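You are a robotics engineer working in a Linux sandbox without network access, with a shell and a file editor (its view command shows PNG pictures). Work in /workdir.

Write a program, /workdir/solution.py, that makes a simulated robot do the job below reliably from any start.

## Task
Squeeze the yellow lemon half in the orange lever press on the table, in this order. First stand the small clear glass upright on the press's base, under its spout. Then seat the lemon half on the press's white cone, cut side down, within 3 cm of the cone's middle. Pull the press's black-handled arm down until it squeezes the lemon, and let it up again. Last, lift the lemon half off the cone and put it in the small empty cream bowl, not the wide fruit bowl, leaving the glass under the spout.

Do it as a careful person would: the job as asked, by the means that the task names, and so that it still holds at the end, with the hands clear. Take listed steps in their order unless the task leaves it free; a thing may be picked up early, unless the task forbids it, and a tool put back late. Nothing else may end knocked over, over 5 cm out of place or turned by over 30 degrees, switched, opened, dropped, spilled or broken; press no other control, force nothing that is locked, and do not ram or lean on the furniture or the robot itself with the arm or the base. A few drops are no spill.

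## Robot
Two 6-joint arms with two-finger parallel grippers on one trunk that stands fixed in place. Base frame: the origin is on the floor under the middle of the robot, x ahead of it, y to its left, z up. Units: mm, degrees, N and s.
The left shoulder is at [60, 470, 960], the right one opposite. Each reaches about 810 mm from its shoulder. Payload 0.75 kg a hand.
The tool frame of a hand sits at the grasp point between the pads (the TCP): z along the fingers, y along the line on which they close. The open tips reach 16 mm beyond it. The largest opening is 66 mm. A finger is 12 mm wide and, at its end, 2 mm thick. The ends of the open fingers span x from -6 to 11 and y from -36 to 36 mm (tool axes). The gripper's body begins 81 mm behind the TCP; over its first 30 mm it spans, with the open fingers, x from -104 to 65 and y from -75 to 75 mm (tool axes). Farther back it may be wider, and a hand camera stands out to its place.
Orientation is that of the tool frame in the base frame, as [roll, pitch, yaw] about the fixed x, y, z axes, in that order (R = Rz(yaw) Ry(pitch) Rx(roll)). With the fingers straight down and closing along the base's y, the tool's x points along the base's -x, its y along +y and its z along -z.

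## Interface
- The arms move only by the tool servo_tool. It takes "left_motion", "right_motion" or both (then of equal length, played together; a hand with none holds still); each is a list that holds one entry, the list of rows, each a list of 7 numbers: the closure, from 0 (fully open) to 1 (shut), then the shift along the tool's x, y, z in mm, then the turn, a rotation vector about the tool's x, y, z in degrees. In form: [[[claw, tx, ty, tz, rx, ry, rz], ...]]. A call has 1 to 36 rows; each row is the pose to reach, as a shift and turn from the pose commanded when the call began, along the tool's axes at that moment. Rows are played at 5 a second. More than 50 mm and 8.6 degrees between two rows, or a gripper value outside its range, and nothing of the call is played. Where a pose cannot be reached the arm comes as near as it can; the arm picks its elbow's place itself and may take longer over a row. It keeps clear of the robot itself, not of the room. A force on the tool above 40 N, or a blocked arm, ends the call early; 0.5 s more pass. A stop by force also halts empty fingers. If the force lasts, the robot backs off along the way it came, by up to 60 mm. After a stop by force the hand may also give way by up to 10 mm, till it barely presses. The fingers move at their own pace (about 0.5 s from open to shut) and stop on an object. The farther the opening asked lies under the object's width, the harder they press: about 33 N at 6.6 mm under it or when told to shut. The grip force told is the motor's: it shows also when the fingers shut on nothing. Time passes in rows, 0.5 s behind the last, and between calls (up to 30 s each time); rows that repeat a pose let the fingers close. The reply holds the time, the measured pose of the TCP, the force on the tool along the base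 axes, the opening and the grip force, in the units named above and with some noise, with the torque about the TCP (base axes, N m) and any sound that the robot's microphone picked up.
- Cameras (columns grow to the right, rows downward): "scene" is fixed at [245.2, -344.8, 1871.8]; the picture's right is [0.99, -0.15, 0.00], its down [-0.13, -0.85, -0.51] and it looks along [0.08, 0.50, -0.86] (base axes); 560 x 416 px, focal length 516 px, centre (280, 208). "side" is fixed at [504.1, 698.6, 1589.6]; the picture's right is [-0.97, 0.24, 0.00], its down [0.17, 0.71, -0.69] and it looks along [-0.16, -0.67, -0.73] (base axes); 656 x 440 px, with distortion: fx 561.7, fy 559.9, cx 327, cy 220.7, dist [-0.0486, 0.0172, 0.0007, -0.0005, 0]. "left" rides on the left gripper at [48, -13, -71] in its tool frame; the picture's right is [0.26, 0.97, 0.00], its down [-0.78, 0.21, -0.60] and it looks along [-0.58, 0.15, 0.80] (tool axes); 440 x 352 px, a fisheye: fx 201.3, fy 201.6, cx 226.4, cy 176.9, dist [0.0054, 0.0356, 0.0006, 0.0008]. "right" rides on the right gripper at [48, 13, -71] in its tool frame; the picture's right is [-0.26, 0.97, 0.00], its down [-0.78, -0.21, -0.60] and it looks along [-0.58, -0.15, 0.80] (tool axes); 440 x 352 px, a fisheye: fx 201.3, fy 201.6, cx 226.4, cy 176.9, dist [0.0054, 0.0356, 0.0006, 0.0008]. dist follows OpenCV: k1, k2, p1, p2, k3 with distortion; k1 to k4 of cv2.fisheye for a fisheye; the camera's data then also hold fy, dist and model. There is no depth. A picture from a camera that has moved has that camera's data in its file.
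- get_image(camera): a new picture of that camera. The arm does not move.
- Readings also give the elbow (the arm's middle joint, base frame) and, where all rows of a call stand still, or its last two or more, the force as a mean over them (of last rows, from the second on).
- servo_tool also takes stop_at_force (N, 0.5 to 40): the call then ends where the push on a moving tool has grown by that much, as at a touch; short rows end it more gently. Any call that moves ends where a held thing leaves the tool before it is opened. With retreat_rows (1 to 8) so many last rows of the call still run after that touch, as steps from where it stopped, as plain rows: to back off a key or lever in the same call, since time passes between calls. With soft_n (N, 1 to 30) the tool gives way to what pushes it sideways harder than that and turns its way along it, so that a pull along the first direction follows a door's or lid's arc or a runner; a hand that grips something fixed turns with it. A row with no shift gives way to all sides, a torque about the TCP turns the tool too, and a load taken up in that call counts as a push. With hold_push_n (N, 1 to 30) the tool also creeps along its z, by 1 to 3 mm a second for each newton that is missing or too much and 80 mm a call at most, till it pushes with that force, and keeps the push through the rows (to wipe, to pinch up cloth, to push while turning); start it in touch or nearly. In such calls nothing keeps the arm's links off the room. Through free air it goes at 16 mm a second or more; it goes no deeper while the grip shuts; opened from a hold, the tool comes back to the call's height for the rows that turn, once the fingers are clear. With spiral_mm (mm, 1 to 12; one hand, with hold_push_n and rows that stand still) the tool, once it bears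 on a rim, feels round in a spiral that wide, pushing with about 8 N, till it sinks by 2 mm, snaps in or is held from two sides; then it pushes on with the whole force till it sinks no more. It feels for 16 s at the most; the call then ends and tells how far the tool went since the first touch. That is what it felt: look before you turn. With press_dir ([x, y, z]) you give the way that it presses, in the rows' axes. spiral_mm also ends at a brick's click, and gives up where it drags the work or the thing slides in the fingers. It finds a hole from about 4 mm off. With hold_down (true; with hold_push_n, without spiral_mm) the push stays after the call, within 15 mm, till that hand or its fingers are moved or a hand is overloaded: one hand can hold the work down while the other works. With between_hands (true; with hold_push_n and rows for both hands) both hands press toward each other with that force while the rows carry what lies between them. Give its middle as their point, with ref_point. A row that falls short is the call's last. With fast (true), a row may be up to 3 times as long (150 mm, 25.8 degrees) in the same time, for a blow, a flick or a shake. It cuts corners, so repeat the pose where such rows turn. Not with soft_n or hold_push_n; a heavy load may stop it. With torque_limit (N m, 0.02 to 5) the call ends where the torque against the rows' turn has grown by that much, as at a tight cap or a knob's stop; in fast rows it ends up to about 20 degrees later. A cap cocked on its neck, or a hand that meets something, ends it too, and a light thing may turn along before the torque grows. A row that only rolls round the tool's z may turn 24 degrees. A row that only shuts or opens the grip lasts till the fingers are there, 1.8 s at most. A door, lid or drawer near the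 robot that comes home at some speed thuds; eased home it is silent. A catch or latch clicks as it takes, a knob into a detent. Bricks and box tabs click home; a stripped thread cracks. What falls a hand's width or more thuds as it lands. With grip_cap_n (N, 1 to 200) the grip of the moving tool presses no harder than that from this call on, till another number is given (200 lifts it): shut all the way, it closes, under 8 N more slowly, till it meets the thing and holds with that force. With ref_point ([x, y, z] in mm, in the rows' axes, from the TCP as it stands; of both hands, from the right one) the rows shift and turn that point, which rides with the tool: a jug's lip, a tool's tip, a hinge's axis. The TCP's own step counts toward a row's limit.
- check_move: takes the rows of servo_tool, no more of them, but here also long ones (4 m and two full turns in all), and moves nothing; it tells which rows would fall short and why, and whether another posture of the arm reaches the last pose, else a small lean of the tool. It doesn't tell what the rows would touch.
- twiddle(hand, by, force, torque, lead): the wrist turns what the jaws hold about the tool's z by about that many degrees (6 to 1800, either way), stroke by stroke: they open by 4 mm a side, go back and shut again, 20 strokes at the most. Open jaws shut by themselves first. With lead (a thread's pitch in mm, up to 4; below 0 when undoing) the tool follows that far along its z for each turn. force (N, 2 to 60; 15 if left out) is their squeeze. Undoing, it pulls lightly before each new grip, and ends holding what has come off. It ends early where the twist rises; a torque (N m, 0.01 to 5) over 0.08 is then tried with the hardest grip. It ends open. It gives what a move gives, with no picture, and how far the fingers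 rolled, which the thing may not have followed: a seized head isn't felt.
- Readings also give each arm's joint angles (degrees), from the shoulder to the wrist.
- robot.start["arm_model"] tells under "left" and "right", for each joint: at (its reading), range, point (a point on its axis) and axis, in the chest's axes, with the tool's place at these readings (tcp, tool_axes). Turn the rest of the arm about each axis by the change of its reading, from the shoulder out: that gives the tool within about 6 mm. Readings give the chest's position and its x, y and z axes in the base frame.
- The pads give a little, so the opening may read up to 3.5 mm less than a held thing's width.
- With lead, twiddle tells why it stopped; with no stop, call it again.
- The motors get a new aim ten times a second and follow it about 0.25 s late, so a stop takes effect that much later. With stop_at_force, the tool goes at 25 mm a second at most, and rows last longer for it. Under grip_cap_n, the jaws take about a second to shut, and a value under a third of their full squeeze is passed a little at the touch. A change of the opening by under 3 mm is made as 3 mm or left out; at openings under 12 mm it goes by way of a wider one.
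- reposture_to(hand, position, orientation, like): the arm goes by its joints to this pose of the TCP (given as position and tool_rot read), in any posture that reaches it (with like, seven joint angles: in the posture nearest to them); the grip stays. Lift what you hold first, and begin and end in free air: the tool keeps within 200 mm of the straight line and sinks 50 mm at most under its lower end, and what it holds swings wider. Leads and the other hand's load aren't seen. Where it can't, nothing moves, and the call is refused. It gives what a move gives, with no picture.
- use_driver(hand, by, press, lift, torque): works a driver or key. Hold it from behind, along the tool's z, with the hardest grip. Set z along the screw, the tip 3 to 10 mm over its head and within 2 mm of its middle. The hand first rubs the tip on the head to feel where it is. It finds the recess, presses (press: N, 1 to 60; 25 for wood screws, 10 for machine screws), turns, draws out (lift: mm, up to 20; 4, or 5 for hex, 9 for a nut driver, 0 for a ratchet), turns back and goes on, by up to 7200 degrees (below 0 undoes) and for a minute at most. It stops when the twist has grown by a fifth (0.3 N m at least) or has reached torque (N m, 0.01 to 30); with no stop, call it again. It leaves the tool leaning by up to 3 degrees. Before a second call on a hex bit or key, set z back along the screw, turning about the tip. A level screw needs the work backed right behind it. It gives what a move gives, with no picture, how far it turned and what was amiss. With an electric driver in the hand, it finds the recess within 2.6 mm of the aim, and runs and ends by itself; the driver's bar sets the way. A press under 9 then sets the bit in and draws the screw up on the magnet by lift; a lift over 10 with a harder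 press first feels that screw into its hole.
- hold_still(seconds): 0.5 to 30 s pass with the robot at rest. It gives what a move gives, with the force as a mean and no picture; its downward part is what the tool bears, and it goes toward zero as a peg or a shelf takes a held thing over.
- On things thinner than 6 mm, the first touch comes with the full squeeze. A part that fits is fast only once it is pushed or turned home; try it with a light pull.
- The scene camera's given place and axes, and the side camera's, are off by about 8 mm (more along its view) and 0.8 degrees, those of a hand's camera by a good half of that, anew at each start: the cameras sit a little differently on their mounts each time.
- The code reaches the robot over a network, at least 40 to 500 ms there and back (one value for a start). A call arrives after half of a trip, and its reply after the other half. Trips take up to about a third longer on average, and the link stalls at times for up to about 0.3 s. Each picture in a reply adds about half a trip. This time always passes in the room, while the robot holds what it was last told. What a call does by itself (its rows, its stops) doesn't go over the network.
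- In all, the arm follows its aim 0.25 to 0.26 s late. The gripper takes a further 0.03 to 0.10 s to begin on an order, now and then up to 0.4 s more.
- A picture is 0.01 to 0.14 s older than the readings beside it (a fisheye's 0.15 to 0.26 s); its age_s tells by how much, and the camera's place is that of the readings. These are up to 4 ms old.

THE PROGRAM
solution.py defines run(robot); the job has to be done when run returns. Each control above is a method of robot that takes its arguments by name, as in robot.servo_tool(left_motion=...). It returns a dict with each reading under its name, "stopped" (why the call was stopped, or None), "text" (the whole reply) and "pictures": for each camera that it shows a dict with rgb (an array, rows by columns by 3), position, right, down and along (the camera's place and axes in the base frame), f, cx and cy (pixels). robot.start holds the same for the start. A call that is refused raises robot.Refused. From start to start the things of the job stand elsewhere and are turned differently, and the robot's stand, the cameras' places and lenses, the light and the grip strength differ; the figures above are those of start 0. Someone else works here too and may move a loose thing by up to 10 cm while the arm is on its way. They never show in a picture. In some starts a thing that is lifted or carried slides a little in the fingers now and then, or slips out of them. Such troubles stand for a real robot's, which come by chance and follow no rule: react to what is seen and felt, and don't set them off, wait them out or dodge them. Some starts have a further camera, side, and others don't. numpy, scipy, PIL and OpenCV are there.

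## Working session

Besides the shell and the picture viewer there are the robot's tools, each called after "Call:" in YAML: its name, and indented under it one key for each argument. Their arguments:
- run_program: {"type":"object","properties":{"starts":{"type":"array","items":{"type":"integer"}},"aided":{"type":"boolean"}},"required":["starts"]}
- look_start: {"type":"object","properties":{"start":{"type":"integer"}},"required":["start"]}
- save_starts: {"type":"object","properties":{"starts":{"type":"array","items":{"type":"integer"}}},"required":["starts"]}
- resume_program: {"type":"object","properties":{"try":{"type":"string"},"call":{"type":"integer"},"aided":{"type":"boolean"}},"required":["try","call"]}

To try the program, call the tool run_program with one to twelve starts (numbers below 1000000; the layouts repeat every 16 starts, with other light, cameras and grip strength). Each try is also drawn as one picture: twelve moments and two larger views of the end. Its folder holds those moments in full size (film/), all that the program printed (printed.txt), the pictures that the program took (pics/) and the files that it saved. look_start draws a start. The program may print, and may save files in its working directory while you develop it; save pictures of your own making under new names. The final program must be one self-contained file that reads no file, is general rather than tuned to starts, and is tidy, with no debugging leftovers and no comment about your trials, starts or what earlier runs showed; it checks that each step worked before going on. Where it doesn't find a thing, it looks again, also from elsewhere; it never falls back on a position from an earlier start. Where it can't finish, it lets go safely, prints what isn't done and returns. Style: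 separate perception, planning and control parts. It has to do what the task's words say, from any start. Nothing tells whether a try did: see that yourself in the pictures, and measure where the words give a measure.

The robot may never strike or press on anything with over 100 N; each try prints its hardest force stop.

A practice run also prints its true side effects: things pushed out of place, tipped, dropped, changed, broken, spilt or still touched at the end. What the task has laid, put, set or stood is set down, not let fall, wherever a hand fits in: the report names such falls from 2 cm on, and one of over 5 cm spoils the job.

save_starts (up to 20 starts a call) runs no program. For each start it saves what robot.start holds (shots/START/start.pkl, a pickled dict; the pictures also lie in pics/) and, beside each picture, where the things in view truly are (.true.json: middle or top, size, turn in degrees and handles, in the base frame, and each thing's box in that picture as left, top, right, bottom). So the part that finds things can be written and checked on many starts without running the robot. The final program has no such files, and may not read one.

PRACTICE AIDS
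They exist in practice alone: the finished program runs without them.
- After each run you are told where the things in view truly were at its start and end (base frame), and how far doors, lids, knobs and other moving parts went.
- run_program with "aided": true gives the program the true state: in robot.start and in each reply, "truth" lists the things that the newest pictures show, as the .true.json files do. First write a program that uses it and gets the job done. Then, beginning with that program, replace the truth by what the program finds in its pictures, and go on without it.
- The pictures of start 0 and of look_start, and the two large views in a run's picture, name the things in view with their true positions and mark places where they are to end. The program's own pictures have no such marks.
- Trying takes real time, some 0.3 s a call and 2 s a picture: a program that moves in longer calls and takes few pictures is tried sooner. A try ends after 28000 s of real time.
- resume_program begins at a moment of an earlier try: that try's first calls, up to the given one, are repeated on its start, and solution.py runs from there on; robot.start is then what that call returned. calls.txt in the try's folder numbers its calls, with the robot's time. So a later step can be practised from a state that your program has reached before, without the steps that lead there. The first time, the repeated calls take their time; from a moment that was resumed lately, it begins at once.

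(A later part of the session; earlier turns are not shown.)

```bash
cd /workdir; cat src/e_plan.py src/f_grasp.py
```

```text
# ======================================================================================
# Planning: the room that an arm has
# ======================================================================================

@dataclass
class Layout:
    """Where the things are believed to be; glass, lemon and bowl by the middle of their undersides."""
    press: Pose
    glass: Pose = None
    lemon: Pose = None
    bowl: Pose = None
    clutter: np.ndarray = field(default_factory=lambda: np.zeros((0, 2)))
    free_spots: list = field(default_factory=list)

    @property
    def stand(self):
        return Pose(self.press.outward(STAND))

    @property
    def cone(self):
        return Pose(self.press.outward(CONE_TOP * UP))

    def supported(self, place):
        """Place, upright on the plate or on the table under it."""
        x, y, _ = self.press.inward(place.position)
        on_plate = PLATE_FRONT < x < PLATE_BACK and abs(y) < PLATE_SIDE
        return Pose(np.r_[place.position[:2], TABLE_Z + on_plate * PLATE_TOP])

    @staticmethod
    def on_press(lemon):
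        return lemon.position[2] > TABLE_Z + 100

    def seated(self, lemon):
        return lemon is not None and lemon.distance(self.cone) < 8 and lemon.lean < 15

    def lever(self, lean):
        """The lever's frame at a lean from the vertical: origin at the pivot, z along the lever, y along the hinge."""
        return self.press.then(Pose(PIVOT, turn([0, -lean, 0])))


def box_distance(points, low, high):
    beyond = np.maximum(np.subtract(low, points), np.subtract(points, high))
    return np.linalg.norm(np.maximum(beyond, 0), axis=-1) + np.minimum(beyond.max(-1), 0)


def section(points):
    """Radius and height of points about the z axis."""
    return np.stack([np.hypot(points[..., 0], points[..., 1]), points[..., 2]], -1)


def drum_distance(points, radius, low, high):
    return box_distance(section(points), [-radius, low], [radius, high])


def rod_distance(points, start, end, radius):
    along = end - start
    share = np.clip((points - start) @ along / (along @ along), 0, 1)
    return np.linalg.norm(points - start - share[..., None] * along, axis=-1) - radius


def bowl_distance(points):
    return np.min([rod_distance(section(points), start, end, 2.5) for start, end in zip(BOWL_WALL, BOWL_WALL[1:])], 0)


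def cone_distance(points):
    radius, height = np.moveaxis(section(points), -1, 0)
    return np.maximum(0.83 * (height - CONE_TOP) + 0.55 * (radius - 3), radius - DISC_RADIUS)


class Room:
    """Distances to the things of a layout, except those that a move is meant to touch."""

    PLATFORM = [-400.0, -900.0, 785.0], [185.0, 900.0, 835.0]
    CLUTTER_HEIGHT = 42.0
    GLASS_SPARE = 8.0       # the glass is hard to see and easy to tip

    def __init__(self, layout, ignore=()):
        self.layout, self.ignore = layout, ignore
        self.clutter = cKDTree(layout.clutter) if len(layout.clutter) else None

    def distances(self, points, platform_shift=0.0):
        layout = self.layout
        local, lever = layout.press.inward(points), layout.lever(LEVER_REST).inward(points)
        parts = {
            "table": lambda: points[..., 2] - TABLE_Z,
            "platform": lambda: box_distance(points - platform_shift, *self.PLATFORM),
            "plate": lambda: box_distance(local, [PLATE_FRONT, -PLATE_SIDE, 0], [PLATE_BACK, PLATE_SIDE, PLATE_TOP]),
            "body": lambda: drum_distance(local, 61, 0, FUNNEL_FLOOR),
            "funnel": lambda: box_distance(section(local), [62, FUNNEL_FLOOR], [FUNNEL_RADIUS, FUNNEL_TOP]),
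            "cone": lambda: np.maximum(cone_distance(local), FUNNEL_FLOOR - local[..., 2]),
            "spout": lambda: rod_distance(local, SPOUT_ROOT, SPOUT_TIP, 7.5),
            "post": lambda: rod_distance(local, PIVOT * [1, 0, 0], PIVOT, 18),
            "lever": lambda: np.minimum(rod_distance(lever, 0 * UP, LEVER_LENGTH * UP, 11),
                                        box_distance(lever, [-26, -24, 58], [0, 24, 108]))}
        if layout.glass is not None:
            parts["glass"] = lambda: drum_distance(layout.glass.inward(points), GLASS_RIM + self.GLASS_SPARE,
                                                   0, GLASS_HEIGHT + self.GLASS_SPARE)
        if layout.lemon is not None:
            parts["lemon"] = lambda: drum_distance(layout.lemon.inward(points), LEMON_RADIUS, 0, LEMON_HEIGHT)
        if layout.bowl is not None:
            parts["bowl"] = lambda: bowl_distance(layout.bowl.inward(points))
        return np.min([distance() for name, distance in parts.items() if name not in self.ignore], 0)

    def clutter_distance(self, points):
        above = points[..., 2] - TABLE_Z - self.CLUTTER_HEIGHT
        low = above < 20
        if self.clutter is None or not low.any():
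            return np.inf
        return np.min(np.maximum(self.clutter.query(points[low][:, :2])[0] - 5, above[low]))


def box_points(low, high, step):
    """Points on the faces of a box."""
    axes = [np.linspace(a, b, int(np.ceil((b - a) / step)) + 1) for a, b in zip(low, high)]
    points = np.array(list(itertools.product(*axes)))
    return points[np.any((points == low) | (points == high), 1)]


GRIPPER_BODY = np.r_[box_points([-50, -75, -111], [30, 75, -81], 30), box_points([30, -35, -105], [65, 35, -70], 35),
                     box_points([-112, -25, -135], [-50, 25, -93], 22)]


def hand_points(opening):
    """Points on the wedge-shaped fingers and the gripper's body, in the tool's frame."""
    back, across, out, side = (grid.ravel() for grid in np.meshgrid(
        [0.0, 10, 20, 31, 42, 54, 66, 80], [0, 1], [0, 0.5, 1], [-1, 1]))
    x = np.where(across, 7 + 0.17 * back, -4 - 0.13 * back)
    y = side * (opening / 2 + out * np.minimum(2 + 0.62 * back, 40))
    return np.r_[np.c_[x, y, TIP_REACH - back], GRIPPER_BODY]


def tool_axes(azimuth, tilt):
    """Fingers that lean by tilt from straight down toward azimuth, and close along a level line."""
    return turn([0, 0, azimuth]) @ turn([0, -tilt, 0]) @ np.diag([-1.0, 1.0, -1.0])


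def straight_way(poses, step=22.0, swing=5.0):
    """Poses at short steps along the straight lines through the given ones."""
    way = [poses[0]]
    for start, end in zip(poses, poses[1:]):
        count, nudge = int(start.steps_to(end, step, swing)) + 1, start.nudge_to(end)
        way += [start.nudged(nudge * (k + 1) / count) for k in range(count)]
    return way


class Reach:
    """Judges and finds ways for one arm; all poses are true ones."""

    ENOUGH_MARGIN = 14.0

    def __init__(self, eye):
        self.eye, self.kinematics, self.joints, self.pose = eye, eye.kinematics, eye.joints, eye.pose

    def clearance(self, path, room, points):
        """The least distance of the arm from the room and from its clutter, along a path of postures."""
        shift, spots, links = self.eye.nudge[:3], [], []
        for joints in path:
            pose = self.pose(joints)
            wrist = pose.outward(-self.kinematics.hand * UP)
            spots.append(pose.outward(points))
            links.append(np.r_[np.linspace(pose.outward(-135 * UP), wrist, 3),
                               np.linspace(wrist, self.kinematics.elbow(joints) + shift, 8)])
        spots = np.array(spots)
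        return (min(room.distances(spots, shift).min(), room.distances(np.array(links), shift).min() - 37),
                room.clutter_distance(spots))

    def merit(self, poses, room, points, enough_clearance=22.0):
        """How well the arm can follow straight lines through poses, from 0 to 1; below 0 it cannot."""
        if self.kinematics.margin([self.joints(pose) for pose in poses[:1]]) < 0:
            return -1.0
        path = [self.joints(pose) for pose in straight_way(poses, 30.0, 12.0)]
        margin = min(self.kinematics.margin(path) / self.ENOUGH_MARGIN, 1.0)
        if margin < 0:
            return -1.0
        clearance, clutter = self.clearance(path, room, points)
        if clearance < 0:
            return -1.0
        return (min(clearance / enough_clearance, 1.0) ** 0.6 * margin ** 0.3
                * np.interp(clutter, [-12, 12], [0.25, 1.0]))

    def joint_way(self, postures):
        """Postures at short steps along the lines in joint space through the given ones."""
        way = [postures[0]]
        for start, end in zip(postures, postures[1:]):
            count = int(np.max(np.abs(end - start) / [3.0, 3.0, 4.0, 8.0, 5.0, 8.0])) + 1
            way += list(np.linspace(start, end, count + 1)[1:])
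        return way

    def _stopovers(self, pose):
        """Postures above pose and drawn back from it, where a way may turn."""
        inward = unit((self.kinematics.shoulder - pose.position) * [1, 1, 0])
        shifts = [rise * UP + back * way for rise, back, way in (
            (70, 0, inward), (0, 90, inward), (60, 70, -heading(0)), (150, 60, inward), (200, 170, inward))]
        postures = [self.joints(pose.shifted(shift)) for shift in shifts]
        return [joints for joints in postures if self.kinematics.margin(joints) > 0]

    def free_way(self, start, goal, room, points):
        """The shortest way of postures from start to goal that keeps clear of the room, or None."""
        end = self.joints(goal)
        cramped = min(self.clearance([joints], room, points)[0] for joints in (start, end))
        wanted = min(0.8 * cramped, cramped - 2, 30.0)
        routes = [[start] + leave + arrive + [end]
                  for leave in [[]] + [[joints] for joints in self._stopovers(self.pose(start))]
                  for arrive in [[]] + [[joints] for joints in self._stopovers(goal)]]
        best = -np.inf, None
        for way in sorted(map(self.joint_way, routes), key=len):
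            clearance, clutter = self.clearance(way, room, points)
            if clearance >= wanted and clutter > 0:
                return way
            best = max(best, (clearance, way), key=lambda entry: entry[0])
        return best[1] if best[0] > min(cramped - 4, 8.0) else None


# ======================================================================================
# Planning: how to take hold of each thing and where to let it go
# ======================================================================================

PINCH_OPENING = 30.0
DEEP_GRIP = 53.0        # a narrower grip holds the lemon too high on its dome
SEAT_TILTS, ANY_TILTS = (52, 48, 56, 44), (40, 52, 28, 16, 4, 64, 76, -8)
AZIMUTHS = np.arange(-130.0, 131.0, 10.0)
LEMON_POINTS = np.concatenate([LEMON_RADIUS * np.cos(angle) * heading_ring(16) + LEMON_HEIGHT * np.sin(angle) * UP
                               for angle in (0.0, 0.5, 1.0)])


@dataclass
class Plan:
    """A way of true poses that ends in a grip or a release, and its merit; none is possible below 0."""
    merit: float = -1.0
    grasp: "Grasp" = None
    azimuth: float = 0.0
    way: list = None


def best_plan(plans):
    return max(plans, key=lambda plan: plan.merit, default=Plan())


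def forward_of(tool):
    """The level direction in which the fingers lean."""
    return unit(np.cross(tool.axes[:, 1], UP))


def backed(tool, back, rise=0.0):
    return tool.shifted(rise * UP - back * forward_of(tool))


@dataclass
class Grasp:
    """The tool's pose relative to the middle of a thing's underside, for the azimuth 0."""
    tool: Pose

    @staticmethod
    def holding(held):
        """The grasp in which a thing lies at the pose held in the tool's frame."""
        tool = held.inverse()
        return Grasp(Pose(np.zeros(3), turn(-azimuth_of(forward_of(tool)) * UP)).then(tool))

    @property
    def tilt(self):
        return np.degrees(np.arctan2(self.tool.axes[0, 2], -self.tool.axes[2, 2]))

    def at(self, place, azimuth):
        return place.then(Pose(np.zeros(3), turn(azimuth * UP))).then(self.tool)


def overlook_pose(reach, target, swing=0.0):
    """From where the hand's camera has a wide view around a place on the table."""
    offset = (target - reach.kinematics.shoulder) * [1, 1, 0]
    distance, azimuth = np.linalg.norm(offset), azimuth_of(offset) + swing
    back = max(230.0, distance - 400)
    return Pose(target * [1, 1, 0] + (TABLE_Z + 290) * UP - back * heading(azimuth),
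                tool_axes(azimuth, np.degrees(np.arctan2(back + 65, 255)) - 34))


def rim_grasp(tilt, side):
    """A pinch on the glass's wall, with the pads leaning as the wall does."""
    lean = np.degrees(np.arctan2(GLASS_RIM - GLASS_FOOT, GLASS_HEIGHT))
    position = np.array([-4 * np.sin(np.radians(tilt)), side * (GLASS_RIM - 1), GLASS_HEIGHT - 8])
    return Grasp(Pose(position, turn([-side * lean, 0, 0]) @ tool_axes(0, tilt)))


def glass_points(grasp):
    ring = heading_ring(12)
    return grasp.tool.inward(np.concatenate([(GLASS_FOOT + 1 + share * (GLASS_RIM - GLASS_FOOT)) * ring
                                             + share * GLASS_HEIGHT * UP for share in (0, 0.5, 1)]))


def glass_pick_way(grasp, place, azimuth):
    """From where the hand looks at the glass, by a place right above the rim, to the pinch."""
    pinch = grasp.at(place, azimuth)
    rise = 45 if place.position[2] < TABLE_Z + 5 else 26
    return [backed(pinch, 70, rise + 35), backed(pinch, 12, rise), pinch]


def glass_carry_way(grasp, layout, goal, start, azimuth, lift):
    """From start low over the table to goal, and last down onto it; under the spout it comes in from the front."""
    height = TABLE_Z + lift - goal.position[2]
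    lifted = start.shifted((TABLE_Z + lift + grasp.tool.position[2] - start.position[2]) * UP)
    entry = goal.shifted(-42 * layout.press.axes[:, 0] * (goal.position[2] > TABLE_Z + 5))
    return [lifted] + [grasp.at(place.shifted(rise * UP), azimuth)
                       for place, rise in ((entry, height), (entry, 15), (goal, 15), (goal, 0))]


def plan_glass_carry(reach, layout, goal, grasp, start):
    room = Room(layout, ("glass", "table", "plate"))
    points = np.r_[hand_points(4.0), glass_points(grasp)]
    first, best = azimuth_of(forward_of(start)), Plan()
    for azimuth in sorted(AZIMUTHS[np.abs(AZIMUTHS - first) < 75], key=lambda azimuth: abs(azimuth - first)):
        standing = grasp.at(goal, azimuth)
        leaving = reach.merit([standing, standing.drawn_back(60)], room, hand_points(16.0))
        for lift in (33.0, 54.0):
            liking = (1 - abs(azimuth - first) / 900) * (1 - (lift - 33) / 150)
            if leaving > 0 and leaving * liking > best.merit:
                way = glass_carry_way(grasp, layout, goal, start, azimuth, lift)
                merit = min(leaving, reach.merit(way, room, points)) * liking
                best = best_plan([best, Plan(merit, grasp, azimuth, way)])
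    return best


def plan_glass_pick(reach, layout, goal):
    """How to take the glass so that it can be stood at goal."""
    room, points, best = Room(layout, ("glass",)), hand_points(PINCH_OPENING), Plan()
    for tilt, side in itertools.product((38, 46, 30, 22), (-1, 1)):
        grasp = rim_grasp(tilt, side)
        ways = {azimuth: glass_pick_way(grasp, layout.glass, azimuth) for azimuth in AZIMUTHS}
        picks = [Plan(reach.merit(way, room, points), grasp, azimuth, way) for azimuth, way in ways.items()]
        for pick in sorted(picks, key=lambda plan: -plan.merit)[:6]:
            if pick.merit > max(best.merit, 0):
                pick.merit = min(pick.merit, plan_glass_carry(reach, layout, goal, grasp, pick.way[-1]).merit)
                best = best_plan([best, pick])
    return best


def dome_grasp(tilt, gap):
    """A grip across the lemon's widest part, with the fingertips gap above its cut face."""
    axes = tool_axes(0, tilt)
    lowest_corner = min((axes @ [x, 0.0, TIP_REACH] for x in (-4.0, 7.0)), key=lambda corner: corner[2])
    return Grasp(Pose(np.array([3.0 * np.sin(np.radians(tilt)) / 0.79, 0.0, gap]) - lowest_corner, axes))


def lemon_pick_way(grasp, place, azimuth):
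    grip = grasp.at(place, azimuth)
    if Layout.on_press(place):
        over = backed(grip, 0, max(10.0, 17 - grasp.tool.outward(TIP_REACH * UP)[2]))
        return [backed(over, 70, 35), backed(over, 10, 12), over, grip]
    return [backed(grip, 55, 85), backed(grip, 22, 32), grip]


def plan_lemon_pick(reach, layout, tilts, rate_grasp):
    """How to take the lemon, with one of the tilts to its own axis; rate_grasp(grasp) rates what comes after."""
    room, points, best = Room(layout, ("lemon", "table", "cone")), hand_points(FULL_OPENING), Plan()
    on_press = layout.on_press(layout.lemon)
    gap = -4.0 if layout.seated(layout.lemon) else 3.5 if on_press else 1.5
    for grasp in (dome_grasp(tilt, gap) for tilt in tilts if on_press or tilt <= 56):
        picks = []
        for azimuth in np.arange(-135.0, 136.0, 5.0):
            way = lemon_pick_way(grasp, layout.lemon, azimuth)
            slant = abs(way[-1].axes[2, 1])
            if slant < 0.3:
                merit = reach.merit(way, room, points, 9.0 if on_press else 22.0) * (1 - slant)
                picks.append(Plan(merit, grasp, azimuth, way))
        pick = best_plan(picks)
        if pick.merit > max(best.merit, 0):
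            pick.merit = min(pick.merit, rate_grasp(grasp))
            best = best_plan([best, pick])
    return best


def plan_lemon_seat(reach, layout, grasp):
    room, points = Room(layout, ("lemon", "cone", "funnel", "body")), hand_points(FULL_OPENING)
    seats = {azimuth: grasp.at(layout.cone, azimuth) for azimuth in AZIMUTHS}
    ways = {azimuth: [backed(seat, 75, 40), backed(seat, 8, 16), seat] for azimuth, seat in seats.items()}
    straight = azimuth_of(layout.cone.position - reach.kinematics.shoulder)
    return best_plan(Plan(reach.merit(way, room, points) * (1 - abs(azimuth - straight) / 400), grasp, azimuth, way)
                     for azimuth, way in ways.items())


def lowest_release(grasp, tilt, in_bowl):
    """The tool at a tilt, as low as it can hold the lemon over a place, and how far the lemon then still sinks."""
    leaning = turn([0, grasp.tilt - tilt, 0])
    lemon = Pose(LEMON_MIDDLE - leaning @ LEMON_MIDDLE, leaning)
    tool = lemon.then(grasp.tool)
    solids = (lemon.outward(LEMON_POINTS), 0.5), (tool.outward(hand_points(FULL_OPENING)), 3.0)
    distance = bowl_distance if in_bowl else lambda points: points[:, 2]
    height = 70.0
    while all(distance(points + (height - 1) * UP).min() >= spare for points, spare in solids):
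        height -= 1
    return Grasp(tool.shifted(height * UP)), height - in_bowl * (BOWL_FLOOR + 1)


def plan_lemon_lay(reach, layout, goal, grasp):
    """How to lay the lemon down at goal, which is the bowl or a spot on the table."""
    room, points, plans = Room(layout, ("lemon", "table", "bowl")), hand_points(FULL_OPENING), []
    for tilt in np.arange(0.0, 56.0, 5.0):
        release, drop = lowest_release(grasp, tilt, goal is layout.bowl)
        if abs(grasp.tilt - tilt) > 42 or drop > 30:
            continue
        plans.append((np.interp(drop, [0, 18, 22, 30], [1.0, 0.85, 0.4, 0.1]), release))
    best, straight = Plan(), azimuth_of(goal.position - reach.kinematics.shoulder)
    for (liking, release), swing in itertools.product(sorted(plans, key=lambda plan: -plan[0]), range(0, 91, 15)):
        for azimuth in {straight - swing, straight + swing}:
            if liking * (1 - swing / 600) > best.merit:
                way = lemon_lay_way(release, goal, azimuth)
                merit = reach.merit(way, room, points) * liking * (1 - swing / 600)
                best = best_plan([best, Plan(merit, release, azimuth, way)])
    return best


def lemon_lay_way(release, goal, azimuth):
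    """It begins to one side of the goal, where the lemon does not hide it from the camera."""
    down = release.at(goal, azimuth)
    return [backed(down, 45, 125).shifted(95 * heading(azimuth - 90)), backed(down, 0, 65), down]


def handle_grip(swing, slant, flip):
    """The tool's pose on the handle in the lever's frame; it comes from the side, swung to the front and slanted up."""
    along = turn(swing * UP) @ turn([slant, 0, 0]) @ [0.0, -1.0, 0.0]
    closing = flip * unit(np.cross(UP, along))
    return Pose(HANDLE_AT * UP + 6 * along, np.c_[np.cross(closing, along), closing, along])


def plan_lever(reach, layout):
    """The grip on the handle with which the arm can follow the whole stroke."""
    room, points, plans = Room(layout, ("lever",)), hand_points(FULL_OPENING), []
    for option in itertools.product(np.arange(0, 61, 10), np.arange(0, 51, 10), (-1, 1)):
        grip = handle_grip(*option)
        stroke = [layout.lever(lean).then(grip) for lean in np.linspace(LEVER_REST, 92.0, 7)]
        way = [stroke[0].drawn_back(65), stroke[0]]
        plans.append(Plan(reach.merit(way + stroke[1:], room, points), Grasp(grip), way=way))
    return best_plan(plans)


def spots_by_liking(layout):
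    """Free spots on the table, the nearest to the plate's front corner first."""
    room, corner = Room(layout, ("table",)), Pose(layout.press.outward([PLATE_FRONT - 40, -PLATE_SIDE - 30, 0]))
    spots = [spot for spot in layout.free_spots if room.distances(spot.position[None] + 15 * UP)[0] > 55]
    return sorted(spots, key=corner.distance)


def spot_for_lemon(reach, layout):
    """A free spot from which the arm can well take the lemon to seat it."""
    best = 0.0, None
    for spot in spots_by_liking(layout)[:40]:
        merit = plan_lemon_pick(reach, replace(layout, lemon=spot), SEAT_TILTS[1:2], lambda _: 1.0).merit
        best = max(best, (merit, spot), key=lambda entry: entry[0])
        if merit > 0.75:
            break
    return best[1]
```

```bash
cd /workdir; cat src/g_arm.py; sed -n 1,280p src/h_job.py
```

```text
# ======================================================================================
# Control: one arm
# ======================================================================================

class Trouble(Exception):
    """A step did not come off."""


class Arm:
    """Moves a soft arm through true poses.

    Friction makes each joint stop short of its aim, on the side that it came from, so the aim leads
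    the joint by half its play in its sense of motion.  The shoulder also sags, and its play grows,
    as the hand reaches out.  trims takes up what remains, for either sense of each joint.
    """

    HALF_PLAY = np.array([0.17, 0.40, 0.42, 0.15, 0.22, 0.15])
    SHOULDER = np.array([0.0, 1.0, 0.0, 0.0, 0.0, 0.0])
    EASE_FROM = np.array([0.3, 0.8, -0.6, 0.5, -0.6, 0.5])
    EASE_RELAX = np.array([0.6, 0.0, 0.6, 0.0, 0.0, 0.0])

    def __init__(self, robot, side):
        self.robot, self.side = robot, side
        self.kinematics = Kinematics(robot.start["arm_model"][side], np.array(robot.start["chest position"], float))
        self._take(robot.start)
        self.eye = HandEye(self.kinematics, self.read, robot.start["pictures"][side])
        self.reach = Reach(self.eye)
        self.home, self.aim = self.read, self.read
        self.sense, self.trims, self.turning_points = np.zeros(6), np.zeros((2, 6)), self.joints
        self.closure, self.gripping = 0.0, False
        self.eased_to, self.eases = None, 0
        self.lemon = None       # the pose of the lemon in the tool's frame while the hand holds it

    def _take(self, reply):
        axes = Rotation.from_euler("xyz", reply[self.side + "_tool_rot"], degrees=True).as_matrix()
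        self.read = Pose(np.array(reply[self.side + "_position"], float), axes)
        self.joints = self.kinematics.joints(self.read)
        self.opening = float(reply[self.side + "_grip_width"])
        self.force = np.array(reply[self.side + "_wrist_force"], float)

    @property
    def pose(self):
        return self.eye.pose(self.joints)

    def _aim_for(self, joints):
        change = joints - self.turning_points
        moving = (change * self.sense > 0) | (np.abs(change) > 0.04)
        self.sense = np.where(moving, np.sign(change), self.sense)
        self.turning_points = np.where(moving, joints, self.turning_points)
        return self.kinematics.pose(joints + self._lead(joints, self.sense))

    def _radius(self, joints):
        return np.linalg.norm((self.kinematics.pose(joints).position - self.kinematics.shoulder)[:2])

    def _play_of(self, joints):
        return self.HALF_PLAY + 0.0015 * self._radius(joints) * self.SHOULDER

    def _lead(self, joints, sense):
        """How far the aim has to lie from joints; a sense of 0 gives the middle of the play."""
        sag = (0.0031 * self._radius(joints) - 0.4) * self.SHOULDER
        return sag + sense * self._play_of(joints) + (self.trims[0] * (1 - sense) + self.trims[1] * (1 + sense)) / 2

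    def _send(self, aims, **options):
        """Sends the aims in as few calls as their limits allow."""
        aims, self.eased_to = straight_way([self.aim] + aims, 45.0, 7.0)[1:], None
        while aims:
            rows, back = [], self.aim.inverse()
            while aims and len(rows) < 36 and (not rows or np.linalg.norm(rows[-1][4:]) < 100):
                last = aims.pop(0)
                step = back.then(last)
                rows.append(np.r_[self.closure, step.position, turn_vector(step.axes)].tolist())
            reply = self.robot.servo_tool(**{self.side + "_motion": [rows]}, **options)
            self._take(reply)
            self.aim = last
            if reply["stopped"]:
                self.aim, self.sense = self.read, np.zeros(6)
                raise Trouble(f"the {self.side} arm was stopped: {reply['stopped']}")

    def follow(self, path, touching=False, **options):
        """Goes through a path of postures.  With touching, falling short is not taken for sag."""
        if self.kinematics.margin(path[-1]) < -8:
            raise Trouble("a pose is out of reach")
        self.turning_points, self.eases = self.joints, 0
        aims = [self._aim_for(joints) for joints in path]
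        self._send(aims + aims[-1:], **options)
        if not touching:
            self._learn(path[-1])

    def move(self, *poses, step=20.0, **options):
        """Goes along straight lines."""
        self.follow([self.reach.joints(pose) for pose in straight_way([self.pose, *poses], step)[1:]], **options)

    def _room_and_points(self, layout):
        if self.lemon is None:
            return Room(layout), hand_points(self.opening)
        return Room(layout, ("lemon",)), np.r_[hand_points(self.opening), self.lemon.outward(LEMON_POINTS)]

    def can_move(self, goal, layout):
        return self.reach.merit([self.pose, goal], *self._room_and_points(layout)) > 0.5

    def travel(self, goal, layout):
        """Goes to goal by some way that is free."""
        way = self.reach.free_way(self.joints, goal, *self._room_and_points(layout))
        if way is None:
            raise Trouble("there is no free way")
        self.follow(way[1:])

    def ease_to(self, pose):
        """A short, exact move.  Every joint comes in from the same side each time, so that its friction repeats."""
        goal, sense = self.reach.joints(pose), -np.sign(self.EASE_FROM)
        start = goal + self.EASE_FROM
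        ramp = [joints + self._lead(joints, sense) for joints in np.linspace(start, goal, 4)]
        rest = ramp[-1] - self.EASE_RELAX * sense * self._play_of(goal)
        aims = [start + self._lead(start, -sense)] * 3 + ramp + [ramp[-1]] * 2 + [rest]
        self._send([self.kinematics.pose(aim) for aim in aims])
        self.sense, self.eased_to, self.eases = sense, goal, self.eases + 1

    def nod(self, rise):
        """Raises or lowers the hand by the shoulder alone, while friction holds all other joints where they are."""
        aim, goal = self.kinematics.joints(self.aim), self.joints.copy()
        self.sense[1] = np.sign(rise)
        aims = []
        for share in np.linspace(0, 1, 3 + int(abs(rise) / 3))[1:]:
            goal[1] = self.joints[1] + share * np.degrees(rise / self._radius(self.joints))
            aim[1] = goal[1] + self._lead(goal, self.sense)[1]
            aims.append(self.kinematics.pose(aim))
        self._send(aims + aims[-1:])

    def relax(self):
        """Takes the aim back to where the arm is, so that it does not spring on when a touch ends."""
        self.sense = np.zeros(6)
        self._send([self.kinematics.pose(self.joints + self._lead(self.joints, self.sense))])

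    def _learn(self, goal, gain=1.0):
        shares = np.array([np.interp(self.sense, [-1, 0, 1], weights) for weights in ([0.8, 0, 0.3], [0.3, 0, 0.8])])
        self.trims = np.clip(self.trims + gain * shares * (goal - self.joints), -2.0, 2.0)

    def open_to(self, opening):
        self.closure = float(np.clip(1 - opening / FULL_OPENING, 0, 1))
        self.lemon, self.gripping = None, False
        self._send([self.aim] * 3)

    def grip(self, force):
        self.closure, self.gripping = 1.0, True
        self._send([self.aim] * 6, grip_cap_n=force)

    def look(self, layout):
        picture = self.robot.get_image(camera=self.side)["pictures"][self.side]
        lemon = self.lemon or (layout.lemon and self.pose.inverse().then(layout.lemon))
        view = HandView(self.eye, picture, self.opening, layout.press, lemon)
        self.read, self.joints = view.read, view.joints
        if self.eased_to is not None:
            self._learn(self.eased_to, max(1 / self.eases, 0.25))
        self.eased_to = None
        return view


# ======================================================================================
# Control: finding things and handling them
# ======================================================================================

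class Lost(Trouble):
    """A thing is not where it was believed to be."""

    def __init__(self, name):
        super().__init__(f"the {name} is not where it was")
        self.name = name


class Lookout:
    """Keeps the layout up to date, and looks again from elsewhere for what is missing."""

    def __init__(self, robot, arms):
        self.robot, self.arms = robot, arms
        self.layout = None
        self.misses = []        # (name, place) where a hand looked in vain
        self.confirmed = set()  # the things that a hand has seen from near by

    def _fixed_surveys(self):
        for name in ("scene", "side"):
            if name in self.robot.start["pictures"]:
                yield Survey(Camera(self.robot.get_image(camera=name)["pictures"][name]))

    def _surveys_from_home(self):
        for arm, azimuth in zip(self.arms, (-45, 45)):
            arm.move(Pose(arm.home.position, tool_axes(azimuth, 10)))
            yield Survey(Camera(self.robot.get_image(camera=arm.side)["pictures"][arm.side]))

    def find_press(self):
        for survey in itertools.chain(self._fixed_surveys(), self._surveys_from_home()):
            press = survey.press()
            if press is not None:
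                places = {name: next(iter(survey.candidates(name)), None) for name in HandView.SHAPES}
                self.layout = Layout(press, **places)
                self._note_table(survey, np.zeros(3))
                return
        raise Trouble("the press was not found")

    def _note_table(self, survey, shift):
        clutter = survey.clutter() + shift
        sight = clutter[:, None] + np.arange(0, 560, 14.0)[:, None] * unit(survey.camera.pose.position - clutter)[:, None]
        unknown = Room(self.layout, ("table", "platform")).distances(sight).min(1) > 14
        self.layout.clutter = clutter[unknown, :2]
        self.layout.free_spots = [spot.shifted(shift) for spot in survey.free_spots()]

    def park(self, arm):
        if arm.read.distance(arm.home) > 30:
            arm.travel(arm.eye.pose(arm.kinematics.joints(arm.home)), self.layout)

    def make_room(self, arm):
        for other in self.arms:
            if other is not arm:
                self.park(other)

    def _views(self, arm, place):
        """Wide views around a place by one hand's camera, each from somewhere else."""
        self.make_room(arm)
        for swing in (0, -25, 25):
            pose = overlook_pose(arm.reach, place.position, swing)
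            if arm.kinematics.margin(arm.reach.joints(pose)) > 0:
                arm.travel(pose, self.layout)
                yield arm.look(self.layout)

    def overlook(self, arm):
        """Shows the press to a hand, which ties its readings to the world."""
        for view in self._views(arm, self.layout.press):
            if view.sees_press:
                return view
        raise Lost("press")

    def _surveys(self, around):
        """Ever new views of the table, each with the shift from its own frame to the world."""
        layout, holders = self.layout, [arm for arm in self.arms if arm.lemon is not None]
        for arm in self.arms:
            if arm not in holders:
                self.park(arm)
        for survey in self._fixed_surveys():
            press = survey.press()
            agrees = press is not None and press.distance(layout.press) < 55
            yield survey, layout.press.position - press.position if agrees else np.zeros(3)
        for arm in holders or sorted(self.arms, key=lambda arm: abs(arm.home.position[1] - around.position[1])):
            if arm.eye.fixed_at is None:
                self.overlook(arm)
            for view in self._views(arm, around):
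                yield Survey(view.camera), np.zeros(3)

    def _find_press_again(self):
        for arm in self.arms:
            self.park(arm)
        for survey in self._fixed_surveys():
            press = survey.press()
            if press is not None:
                self.layout.press = press
                for arm in self.arms:
                    arm.eye.forget()
                return
        raise Trouble("the press was not found")

    def _find_on_press(self, name):
        """The glass on the plate, or the lemon on the cone or in the funnel; None if it is not there."""
        layout = self.layout
        for view in self._views(self.arms[0], layout.press if name == "lemon" else layout.stand):
            found = view.lemon_on_press() if name == "lemon" else view.locate(name, layout.stand, 18.0, strict=True)
            if view.sees_press and (found is not None or name == "lemon"):
                return found
        return None

    def find_again(self, name):
        """Searches for a thing anew; places where a hand has already looked for it in vain come last."""
        layout, doubtful = self.layout, []
        last = getattr(layout, name)
        if name == "press":
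            self._find_press_again()
            return
        if name == "lemon":
            layout.lemon = None
        if name == "lemon" or name == "glass" and last is not None and last.distance(layout.stand) < 120:
            found = self._find_on_press(name)
            if found is not None:
                setattr(layout, name, found)
                return
        for survey, shift in self._surveys(last or layout.stand):
            for place in (candidate.shifted(shift) for candidate in survey.candidates(name)):
                if name == "lemon" or name not in self.confirmed or place.distance(last) < 160:
                    misses = sum(missed == name and place.distance(spot) < 25 for missed, spot in self.misses)
                    doubtful.append((misses, len(doubtful), place))
                    if not misses:
                        setattr(layout, name, layout.supported(place))
                        self._note_table(survey, shift)
                        return
        if not doubtful:
            raise Trouble(f"the {name} was not found")
        setattr(layout, name, layout.supported(min(doubtful)[2]))

    def see(self, arm, name):
        """Finds a thing with a hand's camera from near by, if need be with a second look from higher up."""
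        layout, place, here = self.layout, getattr(self.layout, name), arm.pose

        def look():
            view = arm.look(layout)
            return view.lemon_on_press() if name == "lemon" and layout.on_press(place) else view.search(name, place)
        seen, higher = look(), backed(here, 25, 45)
        if seen is None and arm.can_move(higher, layout):
            arm.move(higher)
            seen = look()
            arm.move(here)
        if seen is None:
            self.misses.append((name, place))
            raise Lost(name)
        setattr(layout, name, seen)
        self.confirmed.add(name)
        return seen

    def confirm(self, arm, name):
        """Looks once more from close up; tells whether the thing is still where it was seen."""
        layout, view = self.layout, arm.look(self.layout)
        place = getattr(layout, name)
        if name == "lemon" and layout.on_press(place):
            seen = view.lemon_pose([place], 2.5, 3.0)
        else:
            seen = view.locate(name, place, 4.0)
        if seen is None or seen.distance(place) > 10:
            return False
        setattr(layout, name, seen)
        return True


class Handling:
    """Takes hold of the glass, the lemon and the lever, and lets go of them."""

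    def __init__(self, lookout):
        self.lookout, self.layout = lookout, lookout.layout

    def _come_near(self, arm, name, planner, way_of):
        """Goes to the last stop before a thing, and follows it if it is moved; gives the plan from there on."""
        self.lookout.make_room(arm)
        if arm.eye.fixed_at is None:
            self.lookout.overlook(arm)
        for _ in range(4):
            plan, planned_for = planner(), getattr(self.layout, name)
            if plan.merit < 0:
                raise Trouble(f"the {arm.side} hand cannot get at the {name}")
            arm.travel(plan.way[0], self.layout)
            seen = self.lookout.see(arm, name)
            if seen.distance(planned_for) > 24 or abs(seen.lean - planned_for.lean) > 10:
                continue
            way = way_of(plan.grasp, seen, plan.azimuth)
            if name == "glass":
                arm.open_to(PINCH_OPENING)
            arm.move(way[1], step=14)
            if self._still_there(arm, name, way):
                return replace(plan, way=way_of(plan.grasp, getattr(self.layout, name), plan.azimuth))
        raise Lost(name)

    def _still_there(self, arm, name, way):
        """At the second pose of a way, whether the thing has stayed; in doubt the hand steps back to look."""
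        place = getattr(self.layout, name)
        if self.lookout.confirm(arm, name):
            return True
        arm.move(way[0], step=14)
        if self.lookout.see(arm, name).distance(place) > 5:
            return False
        arm.move(way[1], step=14)
        return True

    def carry_glass(self, arm, goal):
        layout = self.layout
        pick = self._come_near(arm, "glass", lambda: plan_glass_pick(arm.reach, layout, goal), glass_pick_way)
        carry = plan_glass_carry(arm.reach, layout, goal, pick.grasp, pick.way[-1])
        if carry.merit < 0:
            raise Trouble("the glass cannot be carried from where it stands")
        try:
            arm.move(pick.way[-1], step=9, touching=True)
            arm.grip(25)
            self._feel_glass(arm)
            for pose, step in zip(carry.way, (8, 12, 8, 8)):
                if arm.pose.distance(pose) > 3:
                    arm.move(pose, step=step)
                    self._feel_glass(arm)
                    arm.look(layout)
        finally:
            self._stand_glass(arm, pick.grasp)
        arm.move(backed(arm.pose, 40, 25))
        self.lookout.see(arm, "glass")

    @staticmethod
    def _feel_glass(arm):
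        if not 1.5 < arm.opening < 14:
            raise Lost("glass")

    def _stand_glass(self, arm, grasp):
        """Stands the glass on what is under it, and draws the hand out."""
        glass = arm.pose.then(grasp.tool.inverse())
        if arm.gripping:
            self.layout.glass = self.layout.supported(glass)
            if arm.opening > 1.5:
                arm.move(arm.pose.shifted((self.layout.glass.position[2] - glass.position[2] - 1) * UP),
                         step=3, touching=True)
                arm.relax()
            arm.open_to(17)
        arm.move(arm.pose.drawn_back(60), step=10)
        arm.open_to(FULL_OPENING)

    def take_lemon(self, arm, planner):
        layout = self.layout
        plan = self._come_near(arm, "lemon", planner, lemon_pick_way)
        if layout.on_press(layout.lemon):
            self._straddle_lemon(arm, plan)
        else:
            arm.move(plan.way[-1], step=7, touching=True)
        arm.grip(20)
        if 40 < arm.opening < DEEP_GRIP and not layout.on_press(layout.lemon):
            arm.open_to(FULL_OPENING)
            arm.nod(-5)
            arm.grip(20)
        if not 46 < arm.opening < 63:
            arm.open_to(FULL_OPENING)
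            arm.move(*plan.way[-2::-1], step=12)
            raise Lost("lemon")
        arm.lemon = arm.pose.inverse().then(layout.lemon)
        arm.move(arm.pose.shifted(30 * UP), step=7)
        self.check_lemon(arm)

    def _straddle_lemon(self, arm, plan):
        """Brings the fingers down on both sides of the lemon on the press, where a brush would topple it."""
        for _ in range(5):
            arm.ease_to(lemon_pick_way(plan.grasp, self.layout.lemon, plan.azimuth)[-2])
            if not self.lookout.confirm(arm, "lemon"):
                raise Lost("lemon")
            miss = plan.grasp.at(self.layout.lemon, plan.azimuth).position - arm.pose.position
            if abs(miss @ arm.pose.axes[:, 1]) < 0.9 and abs(miss @ forward_of(arm.pose)) < 2.5:
                break
        arm.nod(miss[2])

    def check_lemon(self, arm):
        """Makes sure that the hand still holds the lemon, and sees how it lies in the fingers."""
        if arm.opening < 40:
```

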